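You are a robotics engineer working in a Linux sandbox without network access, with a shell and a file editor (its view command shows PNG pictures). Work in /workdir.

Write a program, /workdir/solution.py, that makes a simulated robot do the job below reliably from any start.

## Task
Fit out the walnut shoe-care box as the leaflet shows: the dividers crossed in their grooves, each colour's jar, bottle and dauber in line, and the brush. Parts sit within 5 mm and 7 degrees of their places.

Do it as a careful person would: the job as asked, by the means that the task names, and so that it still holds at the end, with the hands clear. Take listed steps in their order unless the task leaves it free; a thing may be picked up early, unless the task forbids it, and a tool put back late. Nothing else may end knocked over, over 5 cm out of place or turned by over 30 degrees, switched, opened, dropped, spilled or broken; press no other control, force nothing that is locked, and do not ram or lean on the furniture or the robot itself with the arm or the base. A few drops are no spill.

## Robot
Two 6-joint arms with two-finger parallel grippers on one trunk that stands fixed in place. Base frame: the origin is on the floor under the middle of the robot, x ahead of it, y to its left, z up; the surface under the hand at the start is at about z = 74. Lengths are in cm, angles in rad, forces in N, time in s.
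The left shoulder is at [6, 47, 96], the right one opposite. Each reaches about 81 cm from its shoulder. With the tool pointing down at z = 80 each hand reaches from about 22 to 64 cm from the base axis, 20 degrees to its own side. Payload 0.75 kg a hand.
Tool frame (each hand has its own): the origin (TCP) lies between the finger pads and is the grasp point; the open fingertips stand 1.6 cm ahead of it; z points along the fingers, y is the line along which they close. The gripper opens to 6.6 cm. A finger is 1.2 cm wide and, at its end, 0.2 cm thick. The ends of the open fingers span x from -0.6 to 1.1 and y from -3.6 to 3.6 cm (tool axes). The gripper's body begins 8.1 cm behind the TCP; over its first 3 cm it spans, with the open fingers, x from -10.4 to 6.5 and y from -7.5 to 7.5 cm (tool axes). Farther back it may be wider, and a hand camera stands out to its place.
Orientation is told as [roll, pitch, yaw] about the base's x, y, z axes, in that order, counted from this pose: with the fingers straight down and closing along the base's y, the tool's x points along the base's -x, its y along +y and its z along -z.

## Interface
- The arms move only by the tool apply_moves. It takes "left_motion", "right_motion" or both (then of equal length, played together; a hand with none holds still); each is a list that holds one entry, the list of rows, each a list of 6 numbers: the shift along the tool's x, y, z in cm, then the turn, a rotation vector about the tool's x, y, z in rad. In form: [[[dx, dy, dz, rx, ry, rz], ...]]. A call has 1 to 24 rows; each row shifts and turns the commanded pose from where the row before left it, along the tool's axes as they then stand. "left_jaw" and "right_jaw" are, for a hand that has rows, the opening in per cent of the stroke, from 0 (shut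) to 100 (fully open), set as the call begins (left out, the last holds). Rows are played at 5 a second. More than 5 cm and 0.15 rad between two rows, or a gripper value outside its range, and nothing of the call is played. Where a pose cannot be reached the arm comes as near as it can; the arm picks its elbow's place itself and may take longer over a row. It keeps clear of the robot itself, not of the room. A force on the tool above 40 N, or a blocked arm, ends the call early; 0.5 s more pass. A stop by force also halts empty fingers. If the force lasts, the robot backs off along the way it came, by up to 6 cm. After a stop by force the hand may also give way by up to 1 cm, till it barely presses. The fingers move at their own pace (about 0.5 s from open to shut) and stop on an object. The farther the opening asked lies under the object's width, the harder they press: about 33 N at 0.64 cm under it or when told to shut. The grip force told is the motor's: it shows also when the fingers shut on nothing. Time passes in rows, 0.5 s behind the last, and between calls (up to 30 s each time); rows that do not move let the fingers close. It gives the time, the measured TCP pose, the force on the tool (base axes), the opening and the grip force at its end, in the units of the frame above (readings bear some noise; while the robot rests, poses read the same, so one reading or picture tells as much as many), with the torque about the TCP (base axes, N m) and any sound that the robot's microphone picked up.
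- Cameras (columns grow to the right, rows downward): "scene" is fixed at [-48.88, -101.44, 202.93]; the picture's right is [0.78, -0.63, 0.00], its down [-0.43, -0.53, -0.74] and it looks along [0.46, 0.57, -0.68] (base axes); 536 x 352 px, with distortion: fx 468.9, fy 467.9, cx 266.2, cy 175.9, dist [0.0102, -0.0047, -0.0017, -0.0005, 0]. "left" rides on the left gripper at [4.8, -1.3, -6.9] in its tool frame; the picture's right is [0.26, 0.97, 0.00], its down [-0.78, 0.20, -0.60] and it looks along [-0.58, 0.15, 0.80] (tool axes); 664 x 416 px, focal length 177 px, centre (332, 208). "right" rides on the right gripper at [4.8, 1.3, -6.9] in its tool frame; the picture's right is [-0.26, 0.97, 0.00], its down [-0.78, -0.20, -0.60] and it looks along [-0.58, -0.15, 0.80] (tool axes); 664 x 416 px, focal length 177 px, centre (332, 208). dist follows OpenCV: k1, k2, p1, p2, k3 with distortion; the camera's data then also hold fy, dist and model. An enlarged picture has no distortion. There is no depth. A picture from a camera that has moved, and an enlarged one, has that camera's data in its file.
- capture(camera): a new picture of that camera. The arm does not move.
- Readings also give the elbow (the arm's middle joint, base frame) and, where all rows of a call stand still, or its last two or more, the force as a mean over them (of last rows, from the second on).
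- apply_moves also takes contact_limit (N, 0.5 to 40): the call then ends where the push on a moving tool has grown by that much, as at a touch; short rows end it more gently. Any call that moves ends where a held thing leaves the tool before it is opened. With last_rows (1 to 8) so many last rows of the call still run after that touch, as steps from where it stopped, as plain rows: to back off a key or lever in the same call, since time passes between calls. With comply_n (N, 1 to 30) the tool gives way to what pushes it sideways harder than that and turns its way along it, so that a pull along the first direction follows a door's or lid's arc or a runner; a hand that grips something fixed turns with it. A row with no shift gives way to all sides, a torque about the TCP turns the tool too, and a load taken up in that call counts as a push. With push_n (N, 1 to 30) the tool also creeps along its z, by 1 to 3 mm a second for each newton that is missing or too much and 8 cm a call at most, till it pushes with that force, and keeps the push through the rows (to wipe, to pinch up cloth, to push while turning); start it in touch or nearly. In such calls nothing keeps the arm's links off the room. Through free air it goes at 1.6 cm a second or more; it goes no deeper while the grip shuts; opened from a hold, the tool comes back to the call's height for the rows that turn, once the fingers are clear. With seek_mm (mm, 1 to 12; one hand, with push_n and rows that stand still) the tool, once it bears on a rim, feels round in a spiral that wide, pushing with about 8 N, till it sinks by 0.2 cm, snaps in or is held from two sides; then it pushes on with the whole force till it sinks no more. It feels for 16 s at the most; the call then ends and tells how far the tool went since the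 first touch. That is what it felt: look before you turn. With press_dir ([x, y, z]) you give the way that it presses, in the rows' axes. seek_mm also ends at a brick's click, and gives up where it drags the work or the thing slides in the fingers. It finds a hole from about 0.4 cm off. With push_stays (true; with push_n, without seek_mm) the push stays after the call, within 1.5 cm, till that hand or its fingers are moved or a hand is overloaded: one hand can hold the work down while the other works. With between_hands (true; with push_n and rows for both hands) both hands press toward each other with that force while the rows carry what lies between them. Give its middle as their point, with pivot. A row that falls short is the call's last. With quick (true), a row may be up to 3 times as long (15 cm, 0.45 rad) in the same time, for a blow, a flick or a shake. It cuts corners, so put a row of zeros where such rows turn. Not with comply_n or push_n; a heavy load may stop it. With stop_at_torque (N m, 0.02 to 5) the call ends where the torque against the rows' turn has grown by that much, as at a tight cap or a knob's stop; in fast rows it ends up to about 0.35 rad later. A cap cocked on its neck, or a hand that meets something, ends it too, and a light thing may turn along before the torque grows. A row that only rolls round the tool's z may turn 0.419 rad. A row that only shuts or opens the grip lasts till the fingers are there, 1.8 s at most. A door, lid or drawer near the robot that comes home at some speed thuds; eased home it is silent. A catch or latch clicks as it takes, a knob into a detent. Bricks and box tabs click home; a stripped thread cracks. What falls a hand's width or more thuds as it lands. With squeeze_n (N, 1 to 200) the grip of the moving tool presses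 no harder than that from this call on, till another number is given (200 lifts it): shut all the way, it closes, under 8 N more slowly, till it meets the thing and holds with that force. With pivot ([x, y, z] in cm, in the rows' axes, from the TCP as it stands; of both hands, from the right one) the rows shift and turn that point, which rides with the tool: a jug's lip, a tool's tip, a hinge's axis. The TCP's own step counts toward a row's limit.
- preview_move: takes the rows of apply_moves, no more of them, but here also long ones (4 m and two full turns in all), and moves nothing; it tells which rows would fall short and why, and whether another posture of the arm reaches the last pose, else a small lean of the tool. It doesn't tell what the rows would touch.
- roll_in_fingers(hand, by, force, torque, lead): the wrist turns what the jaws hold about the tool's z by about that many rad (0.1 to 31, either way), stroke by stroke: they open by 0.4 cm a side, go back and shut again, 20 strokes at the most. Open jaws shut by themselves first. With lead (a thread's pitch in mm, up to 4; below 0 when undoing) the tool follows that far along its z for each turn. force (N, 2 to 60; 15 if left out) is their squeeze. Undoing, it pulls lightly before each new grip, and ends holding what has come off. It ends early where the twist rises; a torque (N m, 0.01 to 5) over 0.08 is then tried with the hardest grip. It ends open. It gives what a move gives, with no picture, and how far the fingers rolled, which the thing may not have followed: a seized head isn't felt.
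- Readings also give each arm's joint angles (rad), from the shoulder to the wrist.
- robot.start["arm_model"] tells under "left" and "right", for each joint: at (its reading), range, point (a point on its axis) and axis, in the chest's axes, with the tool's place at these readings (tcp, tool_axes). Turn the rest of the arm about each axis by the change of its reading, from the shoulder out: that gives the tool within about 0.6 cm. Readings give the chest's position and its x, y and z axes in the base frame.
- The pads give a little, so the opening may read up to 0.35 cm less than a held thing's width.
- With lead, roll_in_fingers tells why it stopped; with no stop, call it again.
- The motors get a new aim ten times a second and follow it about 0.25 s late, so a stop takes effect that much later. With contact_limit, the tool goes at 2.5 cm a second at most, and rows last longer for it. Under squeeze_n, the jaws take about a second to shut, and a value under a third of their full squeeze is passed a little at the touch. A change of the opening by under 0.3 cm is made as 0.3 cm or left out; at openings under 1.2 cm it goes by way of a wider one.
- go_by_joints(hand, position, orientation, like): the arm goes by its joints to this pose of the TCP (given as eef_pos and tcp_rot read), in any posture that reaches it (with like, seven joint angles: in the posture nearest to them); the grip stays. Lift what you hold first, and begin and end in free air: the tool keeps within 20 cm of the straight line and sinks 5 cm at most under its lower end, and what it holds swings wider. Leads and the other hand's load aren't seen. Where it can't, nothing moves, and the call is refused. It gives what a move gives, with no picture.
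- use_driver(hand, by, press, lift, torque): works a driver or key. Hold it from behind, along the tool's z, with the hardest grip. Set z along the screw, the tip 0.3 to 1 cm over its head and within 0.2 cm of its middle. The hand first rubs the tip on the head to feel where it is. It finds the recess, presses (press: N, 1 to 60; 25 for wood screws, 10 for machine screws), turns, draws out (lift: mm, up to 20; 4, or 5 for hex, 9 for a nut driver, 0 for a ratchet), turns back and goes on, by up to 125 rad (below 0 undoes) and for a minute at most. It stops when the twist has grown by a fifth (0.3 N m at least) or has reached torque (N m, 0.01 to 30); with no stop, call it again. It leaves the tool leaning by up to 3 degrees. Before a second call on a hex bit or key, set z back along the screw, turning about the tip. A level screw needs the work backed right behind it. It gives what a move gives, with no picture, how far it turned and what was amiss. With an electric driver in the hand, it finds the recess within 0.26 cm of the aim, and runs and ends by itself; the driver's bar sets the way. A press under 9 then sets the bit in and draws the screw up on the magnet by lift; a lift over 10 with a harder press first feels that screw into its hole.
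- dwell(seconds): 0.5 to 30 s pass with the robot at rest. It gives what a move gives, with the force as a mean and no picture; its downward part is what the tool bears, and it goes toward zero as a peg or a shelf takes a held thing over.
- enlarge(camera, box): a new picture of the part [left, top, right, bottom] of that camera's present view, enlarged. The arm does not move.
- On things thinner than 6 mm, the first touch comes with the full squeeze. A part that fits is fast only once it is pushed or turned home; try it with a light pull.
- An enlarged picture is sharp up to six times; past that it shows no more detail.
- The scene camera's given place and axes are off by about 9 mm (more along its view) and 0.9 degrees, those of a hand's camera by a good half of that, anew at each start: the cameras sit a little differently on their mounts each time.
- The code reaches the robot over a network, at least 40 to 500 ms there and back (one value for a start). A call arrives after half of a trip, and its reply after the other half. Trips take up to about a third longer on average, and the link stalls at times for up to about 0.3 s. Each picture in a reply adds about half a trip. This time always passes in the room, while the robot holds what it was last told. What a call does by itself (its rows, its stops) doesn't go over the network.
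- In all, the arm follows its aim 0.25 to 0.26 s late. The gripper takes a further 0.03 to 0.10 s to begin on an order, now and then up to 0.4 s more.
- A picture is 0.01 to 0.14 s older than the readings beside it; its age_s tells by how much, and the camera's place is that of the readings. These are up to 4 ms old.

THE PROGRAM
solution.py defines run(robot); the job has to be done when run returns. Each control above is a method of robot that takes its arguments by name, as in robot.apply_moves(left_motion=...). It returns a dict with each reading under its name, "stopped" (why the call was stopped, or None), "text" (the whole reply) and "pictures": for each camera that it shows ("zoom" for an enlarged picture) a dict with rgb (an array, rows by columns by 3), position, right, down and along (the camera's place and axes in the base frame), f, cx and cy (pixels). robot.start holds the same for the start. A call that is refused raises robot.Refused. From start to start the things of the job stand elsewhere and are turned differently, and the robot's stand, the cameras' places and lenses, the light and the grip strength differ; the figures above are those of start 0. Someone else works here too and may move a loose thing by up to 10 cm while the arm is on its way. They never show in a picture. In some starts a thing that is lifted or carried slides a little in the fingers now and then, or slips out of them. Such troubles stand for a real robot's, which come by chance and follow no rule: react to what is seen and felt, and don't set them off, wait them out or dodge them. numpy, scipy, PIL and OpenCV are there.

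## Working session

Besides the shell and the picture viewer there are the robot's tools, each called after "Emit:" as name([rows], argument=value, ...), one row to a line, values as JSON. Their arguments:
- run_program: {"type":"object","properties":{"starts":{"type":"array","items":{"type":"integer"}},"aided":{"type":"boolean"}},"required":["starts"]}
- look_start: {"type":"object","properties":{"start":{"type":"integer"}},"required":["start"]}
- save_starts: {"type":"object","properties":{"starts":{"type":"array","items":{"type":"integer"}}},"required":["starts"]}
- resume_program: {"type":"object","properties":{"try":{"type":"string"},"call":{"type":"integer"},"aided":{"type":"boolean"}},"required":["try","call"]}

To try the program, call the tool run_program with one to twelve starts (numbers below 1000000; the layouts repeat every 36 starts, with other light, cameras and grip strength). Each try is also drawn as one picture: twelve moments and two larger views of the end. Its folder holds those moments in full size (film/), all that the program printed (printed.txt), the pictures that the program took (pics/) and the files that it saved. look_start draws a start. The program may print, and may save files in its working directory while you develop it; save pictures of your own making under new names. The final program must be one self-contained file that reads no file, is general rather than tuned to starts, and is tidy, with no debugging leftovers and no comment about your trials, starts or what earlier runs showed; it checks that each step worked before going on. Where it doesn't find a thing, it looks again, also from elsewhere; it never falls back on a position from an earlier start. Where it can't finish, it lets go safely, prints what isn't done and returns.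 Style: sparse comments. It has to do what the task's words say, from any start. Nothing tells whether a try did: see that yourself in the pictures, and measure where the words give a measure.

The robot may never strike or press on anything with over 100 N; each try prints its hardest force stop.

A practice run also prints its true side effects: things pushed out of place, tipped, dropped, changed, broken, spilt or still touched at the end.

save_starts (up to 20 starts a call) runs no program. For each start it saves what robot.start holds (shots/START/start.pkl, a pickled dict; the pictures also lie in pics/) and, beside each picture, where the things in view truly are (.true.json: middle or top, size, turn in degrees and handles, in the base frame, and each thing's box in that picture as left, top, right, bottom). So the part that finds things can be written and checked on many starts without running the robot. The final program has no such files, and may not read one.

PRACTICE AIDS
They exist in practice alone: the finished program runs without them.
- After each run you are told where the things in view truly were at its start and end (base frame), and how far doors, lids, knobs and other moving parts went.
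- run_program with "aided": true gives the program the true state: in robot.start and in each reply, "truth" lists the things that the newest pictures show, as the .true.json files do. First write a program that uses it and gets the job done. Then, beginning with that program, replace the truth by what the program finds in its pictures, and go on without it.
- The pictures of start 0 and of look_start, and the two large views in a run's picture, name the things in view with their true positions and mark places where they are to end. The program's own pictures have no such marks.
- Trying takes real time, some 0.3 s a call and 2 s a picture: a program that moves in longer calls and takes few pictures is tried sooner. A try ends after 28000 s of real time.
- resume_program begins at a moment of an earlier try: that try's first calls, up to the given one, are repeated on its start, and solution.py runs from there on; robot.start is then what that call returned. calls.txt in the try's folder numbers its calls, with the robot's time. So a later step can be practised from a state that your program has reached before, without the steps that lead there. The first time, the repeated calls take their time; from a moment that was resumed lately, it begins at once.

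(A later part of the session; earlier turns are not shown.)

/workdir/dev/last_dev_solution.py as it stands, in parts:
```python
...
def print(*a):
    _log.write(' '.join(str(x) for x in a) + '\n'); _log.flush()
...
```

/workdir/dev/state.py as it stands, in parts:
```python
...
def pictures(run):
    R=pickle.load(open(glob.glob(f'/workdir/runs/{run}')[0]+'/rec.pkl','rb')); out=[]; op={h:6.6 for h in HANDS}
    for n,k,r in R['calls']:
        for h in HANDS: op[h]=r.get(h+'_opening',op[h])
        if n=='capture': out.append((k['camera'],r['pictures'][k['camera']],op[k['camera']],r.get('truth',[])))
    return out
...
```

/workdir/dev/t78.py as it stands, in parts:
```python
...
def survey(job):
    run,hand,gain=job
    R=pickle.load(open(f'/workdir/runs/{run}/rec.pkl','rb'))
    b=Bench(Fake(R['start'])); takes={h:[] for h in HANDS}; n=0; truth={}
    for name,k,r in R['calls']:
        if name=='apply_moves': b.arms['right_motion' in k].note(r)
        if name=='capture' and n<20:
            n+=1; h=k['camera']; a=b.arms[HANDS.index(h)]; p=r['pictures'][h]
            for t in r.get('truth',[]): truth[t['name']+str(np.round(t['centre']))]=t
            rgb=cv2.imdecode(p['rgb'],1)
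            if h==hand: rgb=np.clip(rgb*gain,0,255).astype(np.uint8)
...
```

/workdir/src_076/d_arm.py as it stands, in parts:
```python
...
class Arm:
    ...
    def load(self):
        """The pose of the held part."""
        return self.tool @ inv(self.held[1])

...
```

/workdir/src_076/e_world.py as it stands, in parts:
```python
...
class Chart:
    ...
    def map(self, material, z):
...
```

View /workdir/view/b.png

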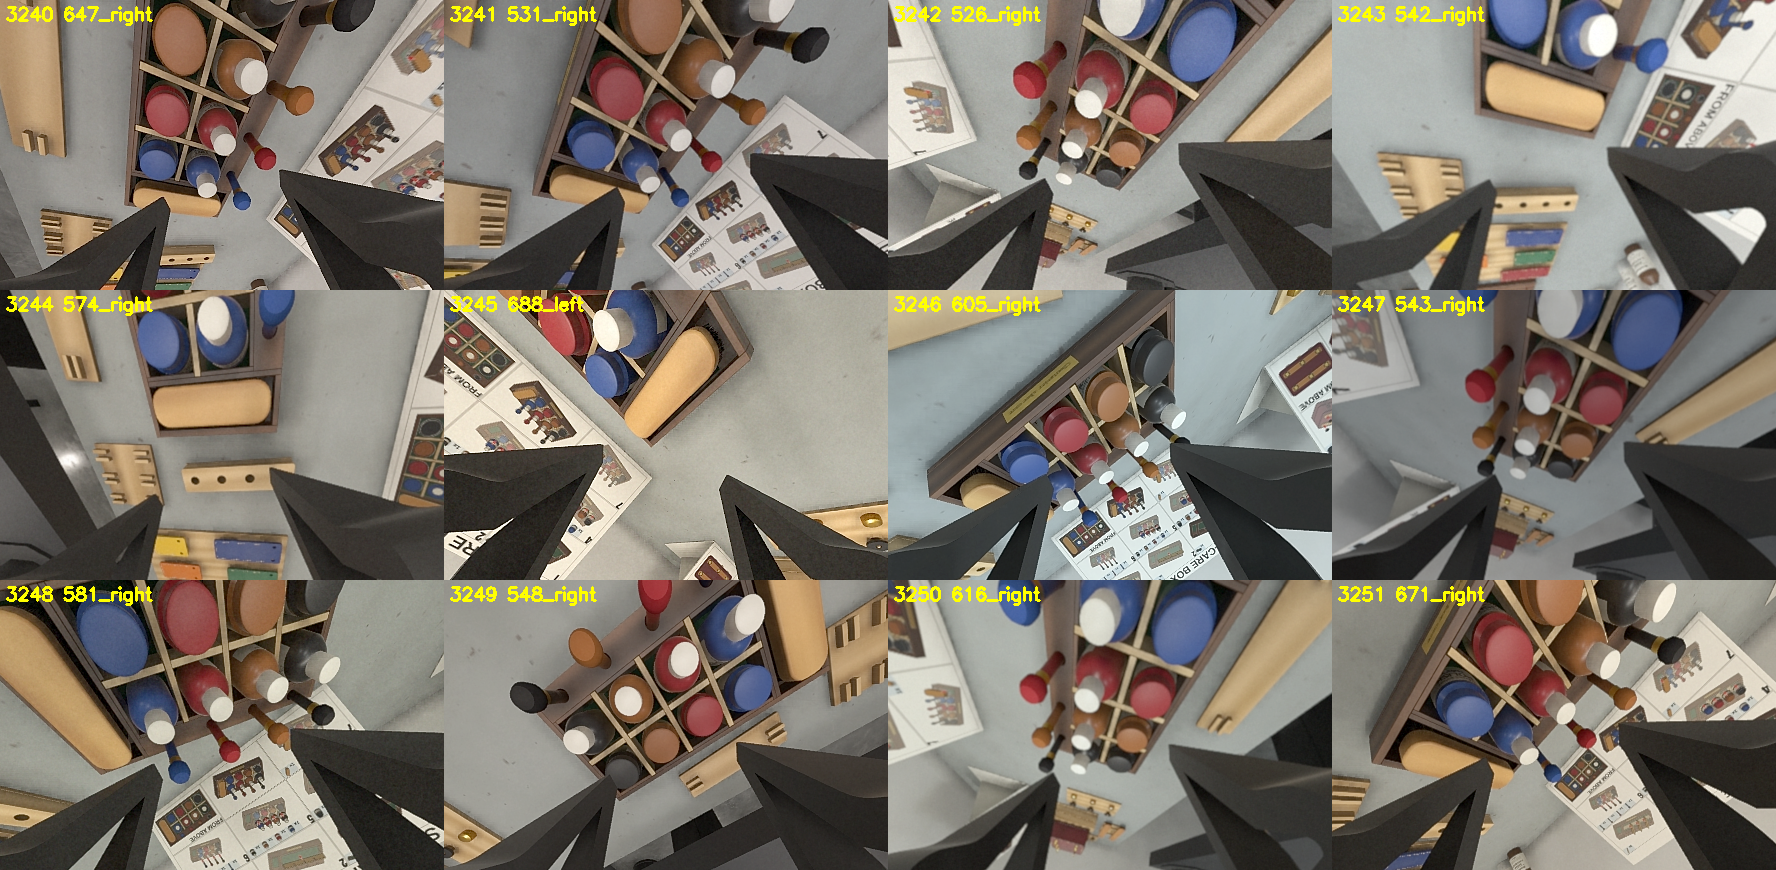

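View /workdir/view/a.png

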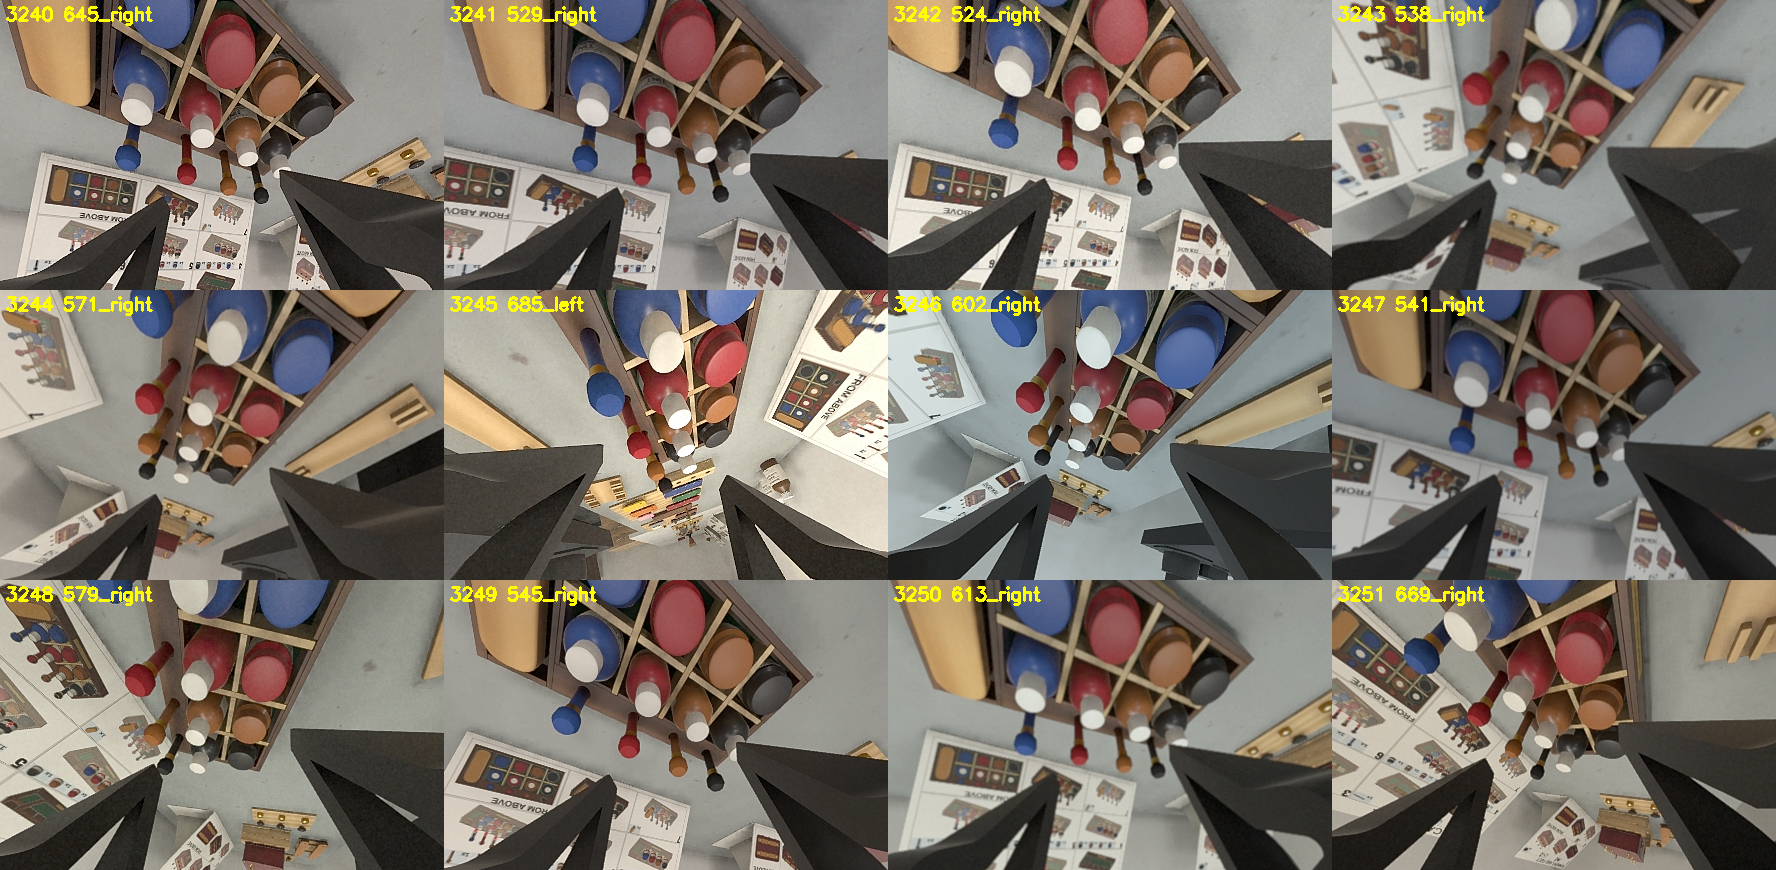

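```bash
cd /workdir && cat > dev/t109.py <<'E'
import sys,numpy as np
np.set_printoptions(suppress=True,precision=2,linewidth=160)
J=[];B=[];D=[]
for line in open(sys.argv[1]):
    v=[float(x) for x in line.replace('|',' ').split()]
    s,(bx,by,yaw),v=int(v[0]),v[1:4],v[4:]
    P=np.array(v[16:]).reshape(-1,3)[:,:2]
    S=np.array([(x,y) for y in (11.45,5.65,-0.15,-5.95) for x in (-4,1.8,6.2)][:11])
    a=np.radians(yaw+90); R=np.array([[np.cos(a),-np.sin(a)],[np.sin(a),np.cos(a)]])
    E=P-(S@R.T+(bx,by))
    print(s,(bx,by,yaw),'jars',*E[0::3],' bottles',*E[1::3])
    J+=list(E[0::3]);B+=list(E[1::3]);D+=list(E[2::3])
for n,X in zip('JBD',(J,B,D)): print(n,np.nanmean(X,0),np.nanstd(X,0))
E
python3 dev/t109.py /tmp/e76.txt; ls runs | grep -E "^0(6[0-9]|7)" | tr '\n' ' '; cat src/d_arm.py
```

```text
3240 (42.9, -8.2, -89.0) jars [-0.    0.12] [ 0.1  -0.08] [ 0.1  -0.08] [-0.   -0.18]  bottles [ 0.   -0.08] [0.1  0.02] [-0.1  -0.08] [-0.   -0.18]
3241 (42.5, -3.6, -82.0) jars [-0.05  0.02] [-0.05 -0.14] [ 0.04 -0.09] [ 0.03 -0.15]  bottles [ 0.11 -0.09] [ 0.1  -0.15] [-0.  -0.1] [ 0.09 -0.06]
3242 (43.7, -3.3, -90.0) jars [-0.2  -0.25] [ 0.   -0.05] [ 0.2  -0.15] [ 0.   -0.15]  bottles [0.   0.05] [0.1  0.05] [0.   0.05] [ 0.1  -0.15]
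3243 (51.3, -3.4, -94.0) jars [ 0.29 -0.2 ] [0.1  0.08] [0.2  0.07] [ 0.01 -0.04]  bottles [0.01 0.  ] [ 0.11 -0.11] [0.01 0.08] [ 0.22 -0.04]
3244 (44.1, -5.4, -90.0) jars [ 0.   -0.25] [ 0.   -0.05] [ 0.2  -0.25] [ 0.1  -0.15]  bottles [-0.1  -0.05] [ 0.1  -0.15] [ 0.2  -0.15] [ 0.1  -0.05]
3245 (48.4, -8.6, 95.0) jars [ 0.12 -0.14] [0.02 0.28] [-0.07  0.2 ] [ 0.03 -0.18]  bottles [-0.    0.16] [ 0.   -0.11] [ 0.01 -0.19] [-0.09  0.03]
3247 (49.5, -2.3, -87.0) jars [ 0.39 -0.22] [ 0.09 -0.13] [ 0.09 -0.14] [ 0.08 -0.25]  bottles [ 0.3  -0.13] [ 0.1  -0.04] [-0.01 -0.14] [ 0.09 -0.05]
3246 (52.3, 1.2, -89.0) jars [ 0.1  -0.08] [ 0.3  -0.38] [ 0.2  -0.28] [ 0.1  -0.18]  bottles [0.2  0.02] [nan nan] [0.1  0.02] [ 0.1  -0.08]
3248 (48.4, 1.6, -108.0) jars [0.17 0.07] [ 0.26 -0.11] [ 0.25 -0.19] [ 0.14 -0.28]  bottles [ 0.05 -0.03] [ 0.14 -0.02] [ 0.03 -0.  ] [0.13 0.02]
3249 (40.6, -13.5, -90.0) jars [-0.1  -0.15] [ 0.1  -0.25] [ 0.2  -0.25] [-0.1  -0.05]  bottles [-0.1   0.05] [ 0.   -0.25] [ 0.   -0.15] [-0.2   0.05]
3250 (52.7, -11.5, -90.0) jars [0.2  0.05] [0.   0.05] [-0.1  -0.05] [-0.1   0.05]  bottles [ 0.1  -0.05] [ 0.1  -0.15] [ 0.   -0.05] [-0.1   0.05]
3251 (47.0, 5.2, -92.0) jars [-0.1   0.02] [ 0.1  -0.09] [0.1  0.01] [ 0.31 -0.29]  bottles [0.1  0.02] [0.1  0.02] [0.01 0.21] [0.11 0.21]
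J [ 0.08 -0.1 ] [0.13 0.14]
B [ 0.05 -0.04] [0.09 0.1 ]
D [0.   0.02] [0.07 0.09]
060_start3212 060_start3213 060_start3214 060_start3215 060_start3216 060_start3217 060_start3218 060_start3219 060_start3220 060_start3221 060_start3222 060_start3223 061_start2426 061_start2430 061_start2431 061_start2432 062_start2432 062_start2434 062_start2435 062_start2436 063_start2435 063_start2437 063_start2438 063_start2439 064_start2439 064_start2440 064_start2441 064_start2442 065_start2435 065_start2440 065_start2441 065_start2442 066_start2441 066_start2443 066_start2444 066_start2445 067_start3224 067_start3225 067_start3226 067_start3227 067_start3228 067_start3229 067_start3230 067_start3231 067_start3232 067_start3233 067_start3234 067_start3235 068_start3233 070_start3233 071_start2456 071_start2461 071_start2471 071_start2481 072_start2461 073_start2461 075_start2461 076_start3240 076_start3241 076_start3242 076_start3243 076_start3244 076_start3245 076_start3246 076_start3247 076_start3248 076_start3249 076_start3250 076_start3251 

# ---------------------------------------------------------------- arms

JOINTS = [0, 1, 3, 4, 5, 6]
LINK_TO_TOOL = np.array([[0.0, 0, 1], [0, 1, 0], [-1, 0, 0]])
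STRAIGHTEST = 0.25
OPEN = 6.6
DECK = np.array([14.0, 82.0])  # x and z of the front edge of the robot's own body
WRIST = np.array([(5, 0, -8, 2), (-8, 0, -10.8, 2.8), (0, 5.9, -6, 2.3), (0, -5.9, -6, 2.3), (0, 5.2, -9.6, 2.6), (0, -5.2, -9.6, 2.6),
                  (0, 0, -14, 4), (0, 0, -20, 4)])


def spin(axis, angle):
    R = np.zeros(np.shape(angle) + (3, 3))
    i, j = (axis + 1) % 3, (axis + 2) % 3
    R[..., axis, axis] = 1
    R[..., i, i] = R[..., j, j] = np.cos(angle)
    R[..., j, i] = np.sin(angle)
    R[..., i, j] = -np.sin(angle)
    return R


class Linkage:
    """Closed-form kinematics in the angles waist, shoulder, elbow bend, forearm roll, wrist pitch, roll."""

    def __init__(self, model, chest):
        points = carry(chest, np.array(model["point"])[JOINTS])
        tool = chest @ pose(model["tcp"], Rotation.from_matrix(np.array(model["tool_axes"]).T).as_matrix())
        self.shoulder = points[1]
        self.upper, self.fore = np.linalg.norm(points[2] - points[1]), np.linalg.norm(points[4] - points[2])
        self.hand = np.linalg.norm(tool[:3, 3] - points[4])
        c, _ = self.solve(tool)
        fore = spin(2, c[0]) @ spin(1, c[1] + c[2])
        axes = [UP, fore[:, 1], fore[:, 1], fore[:, 0], (fore @ spin(0, c[3]))[:, 1], tool[:3, 2]]
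        self.sign = np.sign((np.array(model["axis"])[JOINTS] @ chest[:3, :3].T * axes).sum(1))
        self.zero = c - self.sign * np.array(model["at"])[JOINTS]
        self.low, self.high = np.sort(np.array(model["range"])[JOINTS].T * self.sign + self.zero, axis=0)

    def forward(self, c):
        c = np.asarray(c, float)
        upper = spin(2, c[..., 0]) @ spin(1, c[..., 1])
        fore = upper @ spin(1, c[..., 2])
        hand = fore @ spin(0, c[..., 3]) @ spin(1, c[..., 4]) @ spin(0, c[..., 5])
        T = np.zeros(c.shape[:-1] + (4, 4))
        T[..., :3, :3], T[..., 3, 3] = hand @ LINK_TO_TOOL, 1
        T[..., :3, 3] = self.shoulder + self.upper * upper[..., 0] + self.fore * fore[..., 0] + self.hand * hand[..., 0]
        return T

    def solve(self, T):
        """The angles for a pose, and by how much the arm falls short of it."""
        w = T[..., :3, 3] - self.hand * T[..., :3, 2] - self.shoulder
        radius, reach = np.hypot(w[..., 0], w[..., 1]), np.linalg.norm(w, axis=-1)
        a, b = self.upper, self.fore
        bend = np.arccos(np.clip((reach ** 2 - a * a - b * b) / (2 * a * b), -1, math.cos(STRAIGHTEST)))
        short = np.maximum(reach - np.sqrt(a * a + b * b + 2 * a * b * np.cos(bend)), 0)
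        waist = np.arctan2(w[..., 1], w[..., 0])
        lift = -np.arctan2(w[..., 2], radius) - np.arctan2(b * np.sin(bend), a + b * np.cos(bend))
        M = np.swapaxes(spin(2, waist) @ spin(1, lift + bend), -1, -2) @ T[..., :3, :3] @ LINK_TO_TOOL.T
        return np.stack([waist, lift, bend, np.arctan2(M[..., 1, 0], -M[..., 2, 0]),
                         np.arccos(np.clip(M[..., 0, 0], -1, 1)), np.arctan2(M[..., 0, 1], M[..., 0, 2])], -1), short


def picture_pose(picture):
    axes = np.array([picture["right"], picture["down"], picture["along"]]).T
    return pose(picture["position"], Rotation.from_matrix(axes).as_matrix())


class Mishap(Exception):
    """A step didn't work as planned."""


class Stopped(Mishap):
    """A move ended early."""


class BoxMoved(Mishap):
    """A picture doesn't show the box where it should."""


class Arm:
    """One arm: its calibration, and moves that allow for the friction in its joints."""

    def __init__(self, robot, hand):
        self.robot, self.hand = robot, hand
        start = robot.start
        self.links = Linkage(start["arm_model"][hand], pose(start["chest position"], np.array(start["chest axes"]).T))
        self.side = np.sign(self.links.shoulder[1])
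        self.error = np.zeros(12)  # joint offsets, the fingers' shift, the camera's turn
        self.band = np.array([1.4, 23, 5, 1.5, 4, 2]) / 1000  # half of what each joint's friction swallows
        self.lessons = 0
        self.cast = np.ones(3)
        self.level = 150.0
        self.jaw, self.held, self.grips = OPEN, None, None
        self.note(start)
        self.command = self.links.forward(self.now + self.lead(self.now, np.zeros(6)))
        self.mount = self.given_mount = inv(self.reading) @ picture_pose(start["pictures"][hand])

    def note(self, reply):
        self.reply = reply
        R = Rotation.from_euler("xyz", reply[self.hand + "_tcp_rot"]).as_matrix() @ DOWN_TOOL
        self.reading = pose(reply[self.hand + "_eef_pos"], R)
        self.opening = reply[self.hand + "_opening"]

    def capture(self):
        """A picture, with the angles and the opening. The arm creeps on after a move, so its pose is read anew."""
        picture = self.robot.capture(camera=self.hand)["pictures"][self.hand]
        self.reading = picture_pose(picture) @ inv(self.given_mount)
        return picture, self.now, self.opening

    def true_pose(self, c, error=None):
        error = self.error if error is None else error
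        return self.links.forward(c + error[:6]) @ pose(error[6:9])

    def camera(self, c, error=None):
        error = self.error if error is None else error
        return self.true_pose(c, error) @ about((PAD, 0, TIP), error[9:]) @ self.mount

    def angles(self, T):
        c, short = self.links.solve(T @ pose(-self.error[6:9]))
        return c - self.error[:6], short

    @property
    def now(self):
        return self.links.solve(self.reading)[0]

    @property
    def tool(self):
        return self.true_pose(self.now)

    @property
    def load(self):
        """The pose of the held part."""
        return self.tool @ inv(self.held[1])

    @property
    def balls(self):
        """The gripper and what it holds, in the tool's frame."""
        balls = gripper_balls(self.side, max(self.opening, self.jaw))
        if self.held:
            part, grasp = self.held
            balls = np.vstack([balls, np.c_[carry(inv(grasp), part.kind.balls[:, :3]), part.kind.balls[:, 3]]])
        return balls

    def strain(self, T):
        """How awkward poses are for this arm; infinite where it can't take them."""
        c, short = self.angles(T)
        margin = np.minimum(c - self.links.low, self.links.high - c).min(-1)
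        bend, pitch = c[..., 2], c[..., 4]
        deck = (np.linalg.norm(np.maximum(carry(T, WRIST[:, :3])[..., ::2] - DECK, 0), axis=-1) - WRIST[:, 3]).min(-1)
        fair = (short < 1e-6) & (margin > 0.01) & (bend > STRAIGHTEST + 0.02) & (pitch > 0.17) & (np.abs(c[..., 3]) < 2.1) & (deck > 3.8)
        cost = 8 * np.maximum(0.95 - bend, 0) ** 2 + 6 * np.maximum(0.7 - pitch, 0) ** 2 + np.maximum(bend - 2, 0) ** 2
        cost += 0.3 * c[..., 3] ** 2 + 0.04 * c[..., 5] ** 2 + 2 * np.maximum(5.3 - deck, 0) ** 2
        cost += 150 * np.maximum(0.055 - margin, 0) + 50 * np.maximum(0.38 - bend, 0) + 50 * np.maximum(0.32 - pitch, 0)
        return np.where(fair, cost, np.inf)

    def lead(self, c, way):
        """How far the command has to run ahead. The shoulder's friction in lifting grows with the arm's reach."""
        reach = self.links.upper * math.cos(c[1]) + self.links.fore * math.cos(c[1] + c[2])
        lead = way * self.band
        lead[1] = (way[1] - 1) * self.band[1] * max(0.3, (reach - 12) / 42)
        return lead

    def learn(self, miss, way):
        """The commanded pose can't be read: what a free move missed by corrects its estimate, and that of the friction."""
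        miss = np.clip(miss, -0.02, 0.02) * (way != 0)
        gain = np.maximum((0.3, 0.5, 0.35, 0.2, 0.2, 0.2), 0.6 / (1 + 0.3 * self.lessons))
        rate = np.full(6, 0.05)
        gain[1], rate[1] = (gain[1], 0) if way[1] > 0 else (0.08, 0.2)
        self.command = self.links.forward(self.links.solve(self.command)[0] - gain * miss)
        self.band = np.clip(self.band + rate * way * miss, 0, (0.005, 0.04, 0.012, 0.006, 0.008, 0.006))
        self.lessons += 1

    def play(self, poses):
        """Sends commanded poses, one a row."""
        for first in range(0, len(poses), 24):
            rows, before = [], self.command
            for T in poses[first:first + 24]:
                step = inv(before) @ T
                rows.append(np.r_[step[:3, 3], turn_of(step[:3, :3])].tolist())
                before = T
            orders = {self.hand + "_motion": [rows], self.hand + "_jaw": float(np.clip(self.jaw / OPEN * 100, 0, 100))}
            try:
                self.note(self.robot.apply_moves(**orders))
            except self.robot.Refused as refusal:
                raise Mishap(str(refusal)) from refusal
            self.command = before
            if self.reply["stopped"] or "out of reach" in self.reply["text"]:
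                self.command, self.lessons = self.reading, 0
                raise Stopped(self.reply["stopped"] or "a pose is out of reach")
            if self.held and self.opening < self.grips.width - 0.45:
                raise Stopped("the part has left the fingers")

    def drive(self, commands):
        """Sends commanded angles, one set a row, with rows between where a step is too long."""
        poses, before = [], self.command
        for T in self.links.forward(commands):
            d = gap(before, T)
            parts = math.ceil(max(np.linalg.norm(d[:3]) / 4.8, np.linalg.norm(d[3:]) / 0.145, 1e-9))
            poses += [between(before, T, (k + 1) / parts) for k in range(parts)]
            before = T
        self.play(poses)

    def track(self, rows):
        """Moves through angles, one set a row, and gives the way that each joint turned last."""
        commands, anchor, way = [], rows[0], np.zeros(6)
        for c in rows[1:]:
            turned = np.abs(c - anchor) > 0.001
            way, anchor = np.where(turned, np.sign(c - anchor), way), np.where(turned, c, anchor)
            commands.append(c + self.lead(c, way))
        self.drive(commands + commands[-1:])
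        return way

    def follow(self, path, pace=4.0, free=True):
        path = np.unwrap(np.vstack([self.now, path]), axis=0)
        steps = np.diff(path, axis=0)
        lengths = np.maximum(np.linalg.norm(np.diff(self.links.forward(path)[:, :3, 3], axis=0), axis=1),
                             np.maximum(28 * np.linalg.norm(steps, axis=1), 1e-6))
        along, marks = np.r_[0, np.cumsum(lengths)], [0.0]
        while marks[-1] < along[-1]:
            marks.append(marks[-1] + min(pace, 0.3 * pace + 0.7 * marks[-1], 0.15 * pace + 0.45 * (along[-1] - marks[-1])))
        way = self.track(np.array([np.interp(marks, along, joint) for joint in path.T]).T)
        if free and self.reply[self.hand + "_ft_force"][2] < 10:
            self.learn(path[-1] - self.now, way)

    def nimble(self, c, point):
        """Angles that shift a point of the tool by 1 cm in x and in y, or turn it about the vertical, by waist and wrist alone."""
        here = self.true_pose(c) @ pose(point)
        slopes = np.array([gap(here, self.true_pose(c + 1e-4 * e) @ pose(point)) for e in np.eye(6)]).T / 1e-4
        weights = np.array([1, 1, 0.1, 1, 1, 8])[:, None]
        light = slopes * weights * (1, 0, 0, 1, 1, 1)
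        return (np.linalg.solve(light.T @ light + 0.3 * np.eye(6), light.T) * weights.T)[:, [0, 1, 5]]

    def glide(self, T, pace=2.0, free=True):
        """Moves the tool along a straight line to a true pose."""
        here = self.tool
        count = 1 + int(np.linalg.norm(T[:3, 3] - here[:3, 3]) / 1.5)
        self.follow(self.angles(np.array([between(here, T, (k + 1) / count) for k in range(count)]))[0], pace, free)

    def settle(self, T, point, across=0.1, tries=3):
        """Trims the level place of a point of the tool, and its heading, without turning the heavy joints back."""
        for _ in range(tries):
            d = gap(self.tool @ pose(point), T @ pose(point))
            if math.hypot(d[0], d[1]) < across and abs(d[5]) < 0.008:
                return
            self.follow([self.now + self.nimble(self.now, point) @ d[[0, 1, 5]]])

    def height(self, T, point):
        return (carry(self.tool, point) - carry(T, point))[2]

    def descend(self, T, point, across=0.1):
        """Comes down to a pose in two steps, so that the friction is known for the last."""
        for _ in range(2):
            for rest in (0.45, 0.05, 0.0):
                if self.height(T, point) > rest + 0.15:
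                    self.glide(shifted(T, rest * UP), 1.0)
            self.settle(T, point, across)
            if self.height(T, point) > -0.25:
                return
            self.glide(shifted(T, 1.0 * UP), 1.0)
        self.glide(T, 1.0)

    def grip(self, width):
        self.jaw = width
        self.play([self.command] * 2)
```

```bash
cd /workdir && cat dev/state.py | head -60; grep -h -B6 "placed .* jar" runs/071_start2456/log.txt | grep -v "\[call" | head -70; for d in runs/0[4-7]*; do [ -f $d/log.txt ] && echo $d $(grep -c "placed .* jar" $d/log.txt); done | awk '$2>0' | wc -l
```

```text
from lib import *
import io,contextlib
class Fake:
    def __init__(self,start): self.start=start
class Replay:
    """Gives the recorded replies in order."""
    def __init__(self,R): self.start,self.calls,self.i=R['start'],R['calls'],0
    def __getattr__(self,name):
        def call(**k):
            n,_,r=self.calls[self.i]; self.i+=1; assert n==name,(n,name,self.i)
            r=dict(r); r['pictures']={c:dict(p,rgb=cv2.imdecode(p['rgb'],1)) for c,p in r['pictures'].items()}
            return r
        return call
def surveyed(run):
    """The bench after the survey of a recorded run, from its pictures."""
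    R=pickle.load(open(glob.glob(f'/workdir/runs/{run}')[0]+'/rec.pkl','rb'))
    b=Bench(Fake(R['start'])); takes={h:[] for h in HANDS}; order=[]
    for n,k,r in R['calls']:
        if n=='apply_moves': b.arms['right_motion' in k].note(r)
        if n=='capture' and len(order)<20:
            h=k['camera']; a=b.arms[HANDS.index(h)]; p=r['pictures'][h]
            takes[h].append((dict(p,rgb=cv2.imdecode(p['rgb'],1)),a.now,a.opening)); order.append(h)
    with contextlib.redirect_stdout(io.StringIO()):
        shots=[]
        for a in b.arms:
            learn_camera(a,takes[a.hand][:6]); shots+=[Shot(a,*k) for k in takes[a.hand]]
        b.find_box(shots)
        for v in shots: v.refresh()
        chart=Chart(shots); b.ground=Ground(chart,b.box)
        for p in b.parts: b.find(p,chart)
    b.racks=[(p.kind.rack,shifted(p.T,(0,0,TABLE-p.T[2,3]))) for p in b.parts if p.T is not None and p.kind.rack]
    b.ground.explain(b.things())
    return b
def cached(run):
    f=f'/workdir/dev/cache/{run}.pkl'
    if not glob.glob(f):
        b=surveyed(run)
        pickle.dump(dict(start=b.arms[0].robot.start,place=b.calibration.place,parts=[p.T for p in b.parts],ground=b.ground.__dict__,errors=[a.error for a in b.arms]),open(f,'wb'))
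    S=pickle.load(open(f,'rb')); b=Bench(Fake(S['start'])); b.calibration.place=S['place']
    for a,e in zip(b.arms,S['errors']): a.error=e
    for p,T in zip(b.parts,S['parts']):
        if T is not None: b.put(p,T)
    b.racks=[(p.kind.rack,shifted(p.T,(0,0,TABLE-p.T[2,3]))) for p in b.parts if p.T is not None and p.kind.rack]
    b.ground=Ground.__new__(Ground); b.ground.__dict__.update(S['ground'])
    return b
def pictures(run):
    R=pickle.load(open(glob.glob(f'/workdir/runs/{run}')[0]+'/rec.pkl','rb')); out=[]; op={h:6.6 for h in HANDS}
    for n,k,r in R['calls']:
        for h in HANDS: op[h]=r.get(h+'_opening',op[h])
        if n=='capture': out.append((k['camera'],r['pictures'][k['camera']],op[k['camera']],r.get('truth',[])))
    return out
def shots_of(b,P,numbers):
    """Shots from recorded pictures; the cameras are learnt from the survey's."""
    def take(k):
        hand,p,opening,_=P[k-1]; arm=b.arms[HANDS.index(hand)]
        return arm,(dict(p,rgb=cv2.imdecode(p['rgb'],1)),arm.links.solve(picture_pose(p)@inv(arm.given_mount))[0],opening)
    if not getattr(b,'learnt',0):
        b.learnt=1; b.calibration.covariance*=0.02
        for arm,first in zip(b.arms,(1,7)): learn_camera(arm,[take(k)[1] for k in range(first,first+6)])
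    return [Shot(a,*t) for a,t in map(take,numbers)]
   held [0.51, 0.5] 91 [-0.    -0.024 -0.074 -0.002 -0.051  0.001]
   box fit 0.72 0.67 437 [-0.002  0.019 -0.009 -0.001 -0.002  0.001]
   down [-0.02   0.081 -0.088  0.009  0.005  0.005]
   box fit 0.73 0.69 644 [-0.018 -0.001 -0.049 -0.    -0.001  0.001]
  placed blue jar [-0.12 -0.04  0.05  0.02  0.03  0.  ]
--
   held [0.43, 0.43] 92 [-0.042 -0.049 -0.115  0.002 -0.028 -0.   ]
   box fit 0.7 0.7 463 [-0.001 -0.009  0.02  -0.    -0.     0.   ]
   down [-0.134  0.153  0.012  0.005  0.006  0.003]
   box fit 0.72 0.72 617 [-0.004  0.001 -0.038  0.001 -0.     0.   ]
  placed red jar [-0.02 -0.09  0.01  0.02  0.03 -0.  ]
--
   held [0.47, 0.47] 91 [-0.076 -0.023 -0.15  -0.005 -0.033  0.   ]
   box fit 0.65 0.63 425 [ 0.039 -0.003  0.013 -0.001 -0.001  0.   ]
   down [-0.101  0.199 -0.09   0.005  0.005 -0.001]
   box fit 0.68 0.67 527 [-0.03   0.01   0.003 -0.    -0.001  0.   ]
  placed brown jar [ 0.06 -0.18 -0.06  0.02  0.03  0.  ]
--
   held [0.47, 0.47] 92 [ 0.11   0.013 -0.078 -0.     0.027 -0.   ]
   box fit 0.59 0.56 307 [ 0.062  0.006 -0.016 -0.001 -0.001 -0.001]
   down [ 0.027  0.098  0.004  0.002 -0.001  0.001]
   box fit 0.64 0.63 440 [ 0.036 -0.02  -0.033 -0.001 -0.001 -0.001]
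  placed black jar [-0.27 -0.04 -0.02  0.02  0.05  0.  ]
70
```

```bash
cd /workdir && cat src/c_vision.py | sed -n 120,238p; grep -n "def measure" -A22 src/f_bench.py; cat dev/lib.py
```

```text
        likeness[self.blown] = palette(material, np.rint(self.ceiling / peak * 100) / 100 * round(peak, -1)).take(self.bins[self.blown])
        return likeness


class Edges:
    """The model's edges in one view, with the picture's evidence along each edge point's normal."""

    def __init__(self, view, shape, T, freedom, reach, blockers, most):
        E = shape.edges(carry(inv(T), view.eye), T[2, :3])
        X = carry(T, E[:, :3])
        keep = view.sees(X)
        for other, where in blockers:
            back = inv(where)
            keep &= ~other.hides(carry(back, X), carry(back, view.eye), -0.02)
        keep = np.flatnonzero(keep)
        keep = keep[np.linspace(0, len(keep) - 1, min(most, len(keep))).astype(int)]
        E, X = E[keep], X[keep]
        self.count = len(X)
        if not self.count:
            return
        uv = view.project(X)
        along = unit(view.project(X + 0.01 * E[:, 3:6] @ T[:3, :3].T) - uv)
        normal = along[:, ::-1] * (1, -1)
        inward = view.project(X + 0.01 * E[:, 6:9] @ T[:3, :3].T) - uv
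        normal *= np.where((normal * inward).sum(1) > 0, -1, 1)[:, None]
        moved = view.project(X[:, None] + 0.01 * freedom.flow(X))
        self.slope = ((moved - uv[:, None]) * normal[:, None]).sum(-1) / 0.01
        self.pixel = view.local(X)[:, 2] / view.f
        self.runs = E[:, 3:5] ** 2
        half = int(np.clip(reach * np.percentile(np.linalg.norm(self.slope, axis=1), 90), 4, 90)) + 3
        self.offsets = np.arange(-half, half + 1.0)
        line = uv[:, None] + normal[:, None] * self.offsets[:, None]
        profile = sum(sample(view.rgb, line + along[:, None] * k) for k in (-1.2, 0, 1.2)) / 3
        step = np.linalg.norm(np.roll(profile, -1, 1) - np.roll(profile, 1, 1), axis=2)
        before, after = np.roll(step, 1, 1), np.roll(step, -1, 1)
        peak = (step > before) & (step >= after) & (np.roll(sample(view.free, line), -1, 1) > 252)
        peak[:, :2] = peak[:, -2:] = False
        self.exact = self.offsets + 0.5 * (before - after) / np.minimum(before - 2 * step + after, -1e-6) * peak
        contrast = (step / (profile.mean(2) + 35)) ** 2
        inside = np.zeros_like(step)
        for m in np.unique(E[:, 9]).astype(int):
            rows = E[:, 9] == m
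            inside[rows] = sample(view.likeness(MATERIALS[m]), line[rows]) / 255
        inner, outer = np.maximum(np.roll(inside, 1, 1), np.roll(inside, 2, 1)), np.roll(inside, -2, 1)
        self.weight = peak * contrast / (contrast + 0.015) * inner * (1 - 0.3 * outer)

    def votes(self, blur):
        spread = np.exp(-0.5 * (np.arange(-int(3 * blur) - 1, int(3 * blur) + 2) / blur) ** 2)
        return np.minimum(cv2.filter2D(self.weight.astype(np.float32), -1, spread[None], borderType=cv2.BORDER_CONSTANT),
                          cv2.dilate(self.weight.astype(np.float32), np.ones((1, 2 * int(2 * blur) + 3))))

    def match(self, a, width):
        d = self.exact - (self.slope @ a)[:, None]
        fit = self.weight * np.exp(-0.5 * (d / width) ** 2)
        k = np.arange(self.count), fit.argmax(1)
        return d[k], fit[k]


class Fit:
    """The score is the share of the edges that were found; weakest is that of those along x or those along y."""

    def __init__(self, motion, information, matches=np.zeros(0), runs=np.zeros((0, 2))):
        self.motion, self.information, self.count = motion, information, len(matches)
        self.score = matches.sum() / max(self.count, 1)
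        self.weakest = ((matches @ runs + 10 * self.score) / (runs.sum(0) + 10)).min()


def search(sets, size, samples=1500):
    """Coarse alignment: a shrinking cloud of trial motions votes on the edge evidence."""
    cloud = RNG.normal(size=(samples, size)) * 1.1
    total = sum(e.count for e in sets)
    for _ in range(7):
        spread = np.linalg.cholesky(np.cov(cloud.T).reshape(size, size) + 1e-8 * np.eye(size))
        score = -0.004 * (cloud ** 2).sum(1)
        for e in sets:
            blur = max(0.9, 0.22 * np.median(np.linalg.norm(e.slope @ spread, axis=1)))
            at = np.clip(np.rint(cloud @ e.slope.T - e.offsets[0]).astype(int), 0, len(e.offsets) - 1)
            score += e.votes(blur)[np.arange(e.count), at].sum(1) / total
        elite = cloud[np.argsort(-score)[:samples // 25]]
        jitter = np.linalg.cholesky(np.cov(elite.T).reshape(size, size) + 1e-8 * np.eye(size))
        cloud = elite[RNG.integers(len(elite), size=samples)] + 0.5 * RNG.normal(size=(samples, size)) @ jitter.T
        cloud[0] = elite[0]
    return cloud[0]


def fit(sights, freedom, blockers=(), coarse=True):
    """Moves the shapes in sights, a list of (view, shape, pose), as one body onto the pictures' edges."""
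    size = freedom.basis.shape[1]
    a = np.zeros(size)

    def gather(reach, most):
        D = freedom.motion(a)
        here = Freedom(carry(D, freedom.centre), freedom.basis)
        sets = [Edges(view, shape, D @ T, here, reach, blockers, most) for view, shape, T in sights]
        return [e for e in sets if e.count]

    for reach in ((3.0, 1.0) if coarse else ()):
        sets = gather(reach, max(60, 260 // len(sights)))
        if sum(e.count for e in sets) < 8:
            return Fit(np.eye(4), np.eye(size))
        for e in sets:
            e.slope *= reach / 3
        a = a + search(sets, size) * reach / 3
    for widths in ((2.5, 2.0, 1.5, 1.5), (1.5, 1.2, 1.0, 1.0)):
        sets = gather(0.3, 900)
        if sum(e.count for e in sets) < 8:
            return Fit(np.eye(4), np.eye(size))
        step = np.zeros(size)
        for width in widths:
            H, g, matches = np.eye(size), -(a + step), []
            for e in sets:
                d, w = e.match(step, width * np.maximum(1, 0.035 / e.pixel)[:, None])
                matches.append(w)
                w = w / (1.0 + (0.05 / e.pixel) ** 2)
                H += e.slope.T @ (e.slope * w[:, None])
                g += e.slope.T @ (w * d)
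            step = step + np.linalg.solve(H, g)
        a = a + step
    return Fit(freedom.motion(a), H, np.concatenate(matches), np.concatenate([e.runs for e in sets]))
222:    def measure(self, part, T, shots, shift=0.4, tilt=0.0):
223-        """Fits a part, near T, to the pictures that show it best."""
224-        kind = part.kind
225-        worth = [self.plain(part, T, shot) ** 2 / np.linalg.norm(shot.eye - T[:3, 3]) for shot in shots]
226-        best = [shots[k] for n, k in enumerate(np.argsort(worth)[:-5:-1]) if n == 0 or worth[k] > 0.005]
227-        upright = T[2, 2] > 0.99
228-        turns = (tilt * (not (kind.flat and upright and tilt < 0.1)), tilt, 0 if kind.round and upright else shift / 8 + tilt)
229-        freedom = loose(carry(T, kind.middle), (shift, shift, 0.12 + 4 * tilt), turns, turn([0, 0, heading(T[:3, 0])]))
230-        found = fit([(shot, kind.shape, T) for shot in best], freedom, self.things(part))
231-        return found.score * min(1, found.count / 25), found.motion @ T
232-
233:    def measure_either(self, part, T, shots, shift, tilt):
234-        """As measure, but a divider that doesn't stand is also tried with its edges swapped, if a picture shows its face."""
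235-        face = part.kind.flat and any(abs(carry(inv(T), shot.eye)[1]) > 4 for shot in shots)
236-        flips = [np.eye(4)] + [about(part.kind.middle, (np.pi, 0, 0))] * bool(face and T[2, 2] < 0.9)
237-        return max((self.measure(part, T @ flip, shots, shift, tilt) for flip in flips), key=lambda found: found[0])
238-
239-    def crowded(self, part, T):
240-        """Tells whether a known thing is in the way of a part at T, or is so much in line with it as to be taken for it."""
241-        X = carry(T, part.kind.balls[:, :3])
242-        holders = (LONG.rack, SHORT.rack) if part.kind.flat else (part.kind.rack,)
243-        things = [(shape, where, 0.7 * (shape is part.kind.shape), 0.25) for shape, where in self.things(part) if shape not in holders]
244-        if part.kind.flat and abs(T[2, 1]) < 0.5:
245-            others = [other for other in self.parts if other.kind.flat and other.T is not None and other is not part]
246-            things += [(other.kind.shape, self.where(other), *((1.5, 0.45) if other.seat else (0.7, 0.25))) for other in others]
247-        return any((shape.distance(carry(inv(where), X)) < margin).mean() > share for shape, where, margin, share in things)
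248-
249-    def sighting(self, part, T, chart, probes, shift, tilt):
250-        """Fits a part near T and rates it by colours and edges. What stood there in the first pictures is a fixture."""
251-        kind, likely = part.kind, chart.rate(probes, T)
252-        score, T = self.measure_either(part, T, chart.views, shift, tilt)
253-        if score < 0.25 or self.crowded(part, T):
254-            return 0, T
255-        sunk = max(TABLE - carry(T, kind.balls[:, :3])[:, 2].min(), 0)
import glob,sys,pickle,time,json
_src=''.join(open(f).read() for f in sorted(glob.glob('/workdir/src/*.py')))
open('/tmp/all.py','w').write(_src)
exec(compile(_src,'/tmp/all.py','exec'))
sys.path.insert(0,'/workdir/dev')
from sheet import sheet
np.set_printoptions(suppress=True,precision=3,linewidth=190)
def camT(p): return pose(p['position'],Rotation.from_matrix(np.array([p['right'],p['down'],p['along']]).T).as_matrix())
def rd(r,h): return pose(r[h+'_eef_pos'],Rotation.from_euler('xyz',r[h+'_tcp_rot']).as_matrix()@DOWN_TOOL)
def draw(view,items,scale=2,crop=None):
    im=np.clip(view.rgb[...,::-1],0,255).astype(np.uint8).copy()
    im[view.free<.5]//=2
    im=cv2.resize(im,None,fx=scale,fy=scale,interpolation=cv2.INTER_CUBIC)
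    allu=[]
    for it in items:
        shape,T=it[:2]; col=it[2] if len(it)>2 else (0,255,255)
        E=shape.edges(carry(inv(T),view.eye),T[2,:3]); u=(view.project(carry(T,E[:,:3]))+.5)*scale
        allu.append(u)
        for x,y in u.astype(int):
            if 0<=x<im.shape[1] and 0<=y<im.shape[0]: im[y,x]=col; im[y-1,x]=col
    if crop is not None:
        u=np.concatenate(allu); u=u[u[:,0]>-1000]; c=np.median(u,0) if len(u) else np.zeros(2)
        w,h=crop; x=int(np.clip(c[0]-w/2,0,max(0,im.shape[1]-w))); y=int(np.clip(c[1]-h/2,0,max(0,im.shape[0]-h)))
        im=im[y:y+h,x:x+w]
    return im
```

```bash
cd /workdir && grep -n -A14 "pick .* jar" runs/071_start2456/log.txt | grep -E "pick|call|confirm|lifted|held|placed" | head -50
```

```text
162:  pick blue jar left lean 24 cost 0.6  
163-   [call 202 picture 52]
164-  confirm blue jar left score 0.47 off [ 0.1   0.03 -0.02  0.    0.    0.  ]
167-   [call 209 picture 53]
168-   lifted [0.43, 0.44] 91 [-0.022  0.016 -0.078 -0.009 -0.052  0.002]
169-   [call 214 picture 54]
170-   held [0.51, 0.5] 91 [-0.    -0.024 -0.074 -0.002 -0.051  0.001]
173-   [call 221 picture 55]
175-  placed blue jar [-0.12 -0.04  0.05  0.02  0.03  0.  ]
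176:  pick red jar left lean 16 cost 0.1  
177-   [call 223 picture 56]
179-  confirm red jar left score 0.49 off [ 0.03  0.06 -0.02  0.    0.    0.  ]
182-   [call 229 picture 57]
183-   lifted [0.37, 0.37] 91 [-0.024 -0.039 -0.083  0.007  0.005 -0.001]
184-   [call 233 picture 58]
185-   held [0.43, 0.43] 92 [-0.042 -0.049 -0.115  0.002 -0.028 -0.   ]
188-   [call 239 picture 59]
190-  placed red jar [-0.02 -0.09  0.01  0.02  0.03 -0.  ]
191:  pick brown jar left lean 8 cost 0.1  
192-   [call 241 picture 60]
194-  confirm brown jar left score 0.49 off [-0.02  0.02 -0.07  0.    0.    0.  ]
197-   [call 249 picture 61]
198-   lifted [0.5, 0.5] 91 [-0.176  0.045 -0.1   -0.014 -0.051  0.001]
199-   [call 253 picture 62]
200-   held [0.47, 0.47] 91 [-0.076 -0.023 -0.15  -0.005 -0.033  0.   ]
203-   [call 259 picture 63]
205-  placed brown jar [ 0.06 -0.18 -0.06  0.02  0.03  0.  ]
206:  pick black jar left lean 8 cost 0.0  
207-   [call 261 picture 64]
209-  confirm black jar left score 0.5 off [-0.02  0.05 -0.02  0.    0.    0.  ]
212-   [call 268 picture 65]
213-   lifted [0.5, 0.51] 92 [ 0.093 -0.02  -0.062  0.005  0.018 -0.   ]
214-   [call 272 picture 66]
215-   held [0.47, 0.47] 92 [ 0.11   0.013 -0.078 -0.     0.027 -0.   ]
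218-   [call 278 picture 67]
220-  placed black jar [-0.27 -0.04 -0.02  0.02  0.05  0.  ]
```

```bash
cd /workdir && cat > dev/t110.py <<'E'
from state import *
run=sys.argv[1]; R=pickle.load(open(f'/workdir/runs/{run}/rec.pkl','rb')); P=pictures(run); ims=[]
for k in map(int,sys.argv[2:]):
    im=cv2.imdecode(P[k-1][1]['rgb'],1)[:,:,::-1].copy(); s=4
    F=[f for f in R['fits'][k] if len(f)<250]; u=F[0] if k in (54,58,62,66) else F[-1]
    c=(u.min(0)+u.max(0))/2; x,y=int(max(c[0]-65,0)),int(max(c[1]-65,0))
    im=cv2.resize(np.clip(255*(im[y:y+130,x:x+130]/255.)**.7,0,255).astype(np.uint8),None,fx=s,fy=s,interpolation=cv2.INTER_CUBIC)
    for a,b in ((u-(x,y)+.5)*s).astype(int): cv2.circle(im,(int(a),int(b)),1,(0,255,255),-1)
    cv2.putText(im,str(k),(5,20),0,.7,(0,255,0),2); ims.append(im)
    print(k,[(t['name'][:9],t['centre'],t['tilt']) for t in P[k-1][3] if 'jar' in t['name']])
cv2.imwrite('/workdir/view/a.png',np.vstack([np.hstack(ims[i:i+3]) for i in range(0,len(ims),3)]))
E
python3 dev/t110.py 071_start2456 52 54 55 56 58 59 60 62 63
```

```text
52 [('black pol', [45.5, 26.1, 76.6], 0), ('brown pol', [25.2, 18.3, 76.6], 0), ('red polis', [56.9, 23.1, 76.6], 0), ('blue poli', [26.2, 38.8, 76.6], 0)]
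54 [('black pol', [45.5, 26.1, 76.6], 0), ('brown pol', [25.2, 18.3, 76.6], 0), ('red polis', [56.9, 23.1, 76.6], 0), ('blue poli', [42.8, -2.6, 82.8], 1)]
55 [('black pol', [45.5, 26.1, 76.6], 0), ('brown pol', [25.2, 18.3, 76.6], 0), ('red polis', [56.9, 23.1, 76.6], 0), ('blue poli', [42.8, -2.8, 77.6], 0)]
56 [('black pol', [45.5, 26.1, 76.6], 0), ('brown pol', [25.2, 18.3, 76.6], 0), ('red polis', [56.9, 23.1, 76.6], 0), ('blue poli', [42.8, -2.8, 77.6], 0)]
58 [('black pol', [45.5, 26.1, 76.6], 0), ('brown pol', [25.2, 18.3, 76.6], 0), ('red polis', [44.6, 2.9, 83.0], 0), ('blue poli', [42.8, -2.8, 77.6], 0)]
59 [('black pol', [45.5, 26.1, 76.6], 0), ('brown pol', [25.2, 18.3, 76.6], 0), ('red polis', [44.7, 2.6, 77.6], 0), ('blue poli', [42.8, -2.8, 77.6], 0)]
60 [('black pol', [45.5, 26.1, 76.6], 0), ('brown pol', [25.2, 18.3, 76.6], 0), ('red polis', [44.7, 2.6, 77.6], 0), ('blue poli', [42.8, -2.8, 77.6], 0)]
62 [('black pol', [45.5, 26.1, 76.6], 0), ('brown pol', [46.4, 8.3, 82.8], 0), ('red polis', [44.7, 2.6, 77.6], 0), ('blue poli', [42.8, -2.8, 77.6], 0)]
63 [('black pol', [45.5, 26.1, 76.6], 0), ('brown pol', [46.6, 8.1, 77.6], 0), ('red polis', [44.7, 2.6, 77.6], 0), ('blue poli', [42.8, -2.8, 77.6], 0)]
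```

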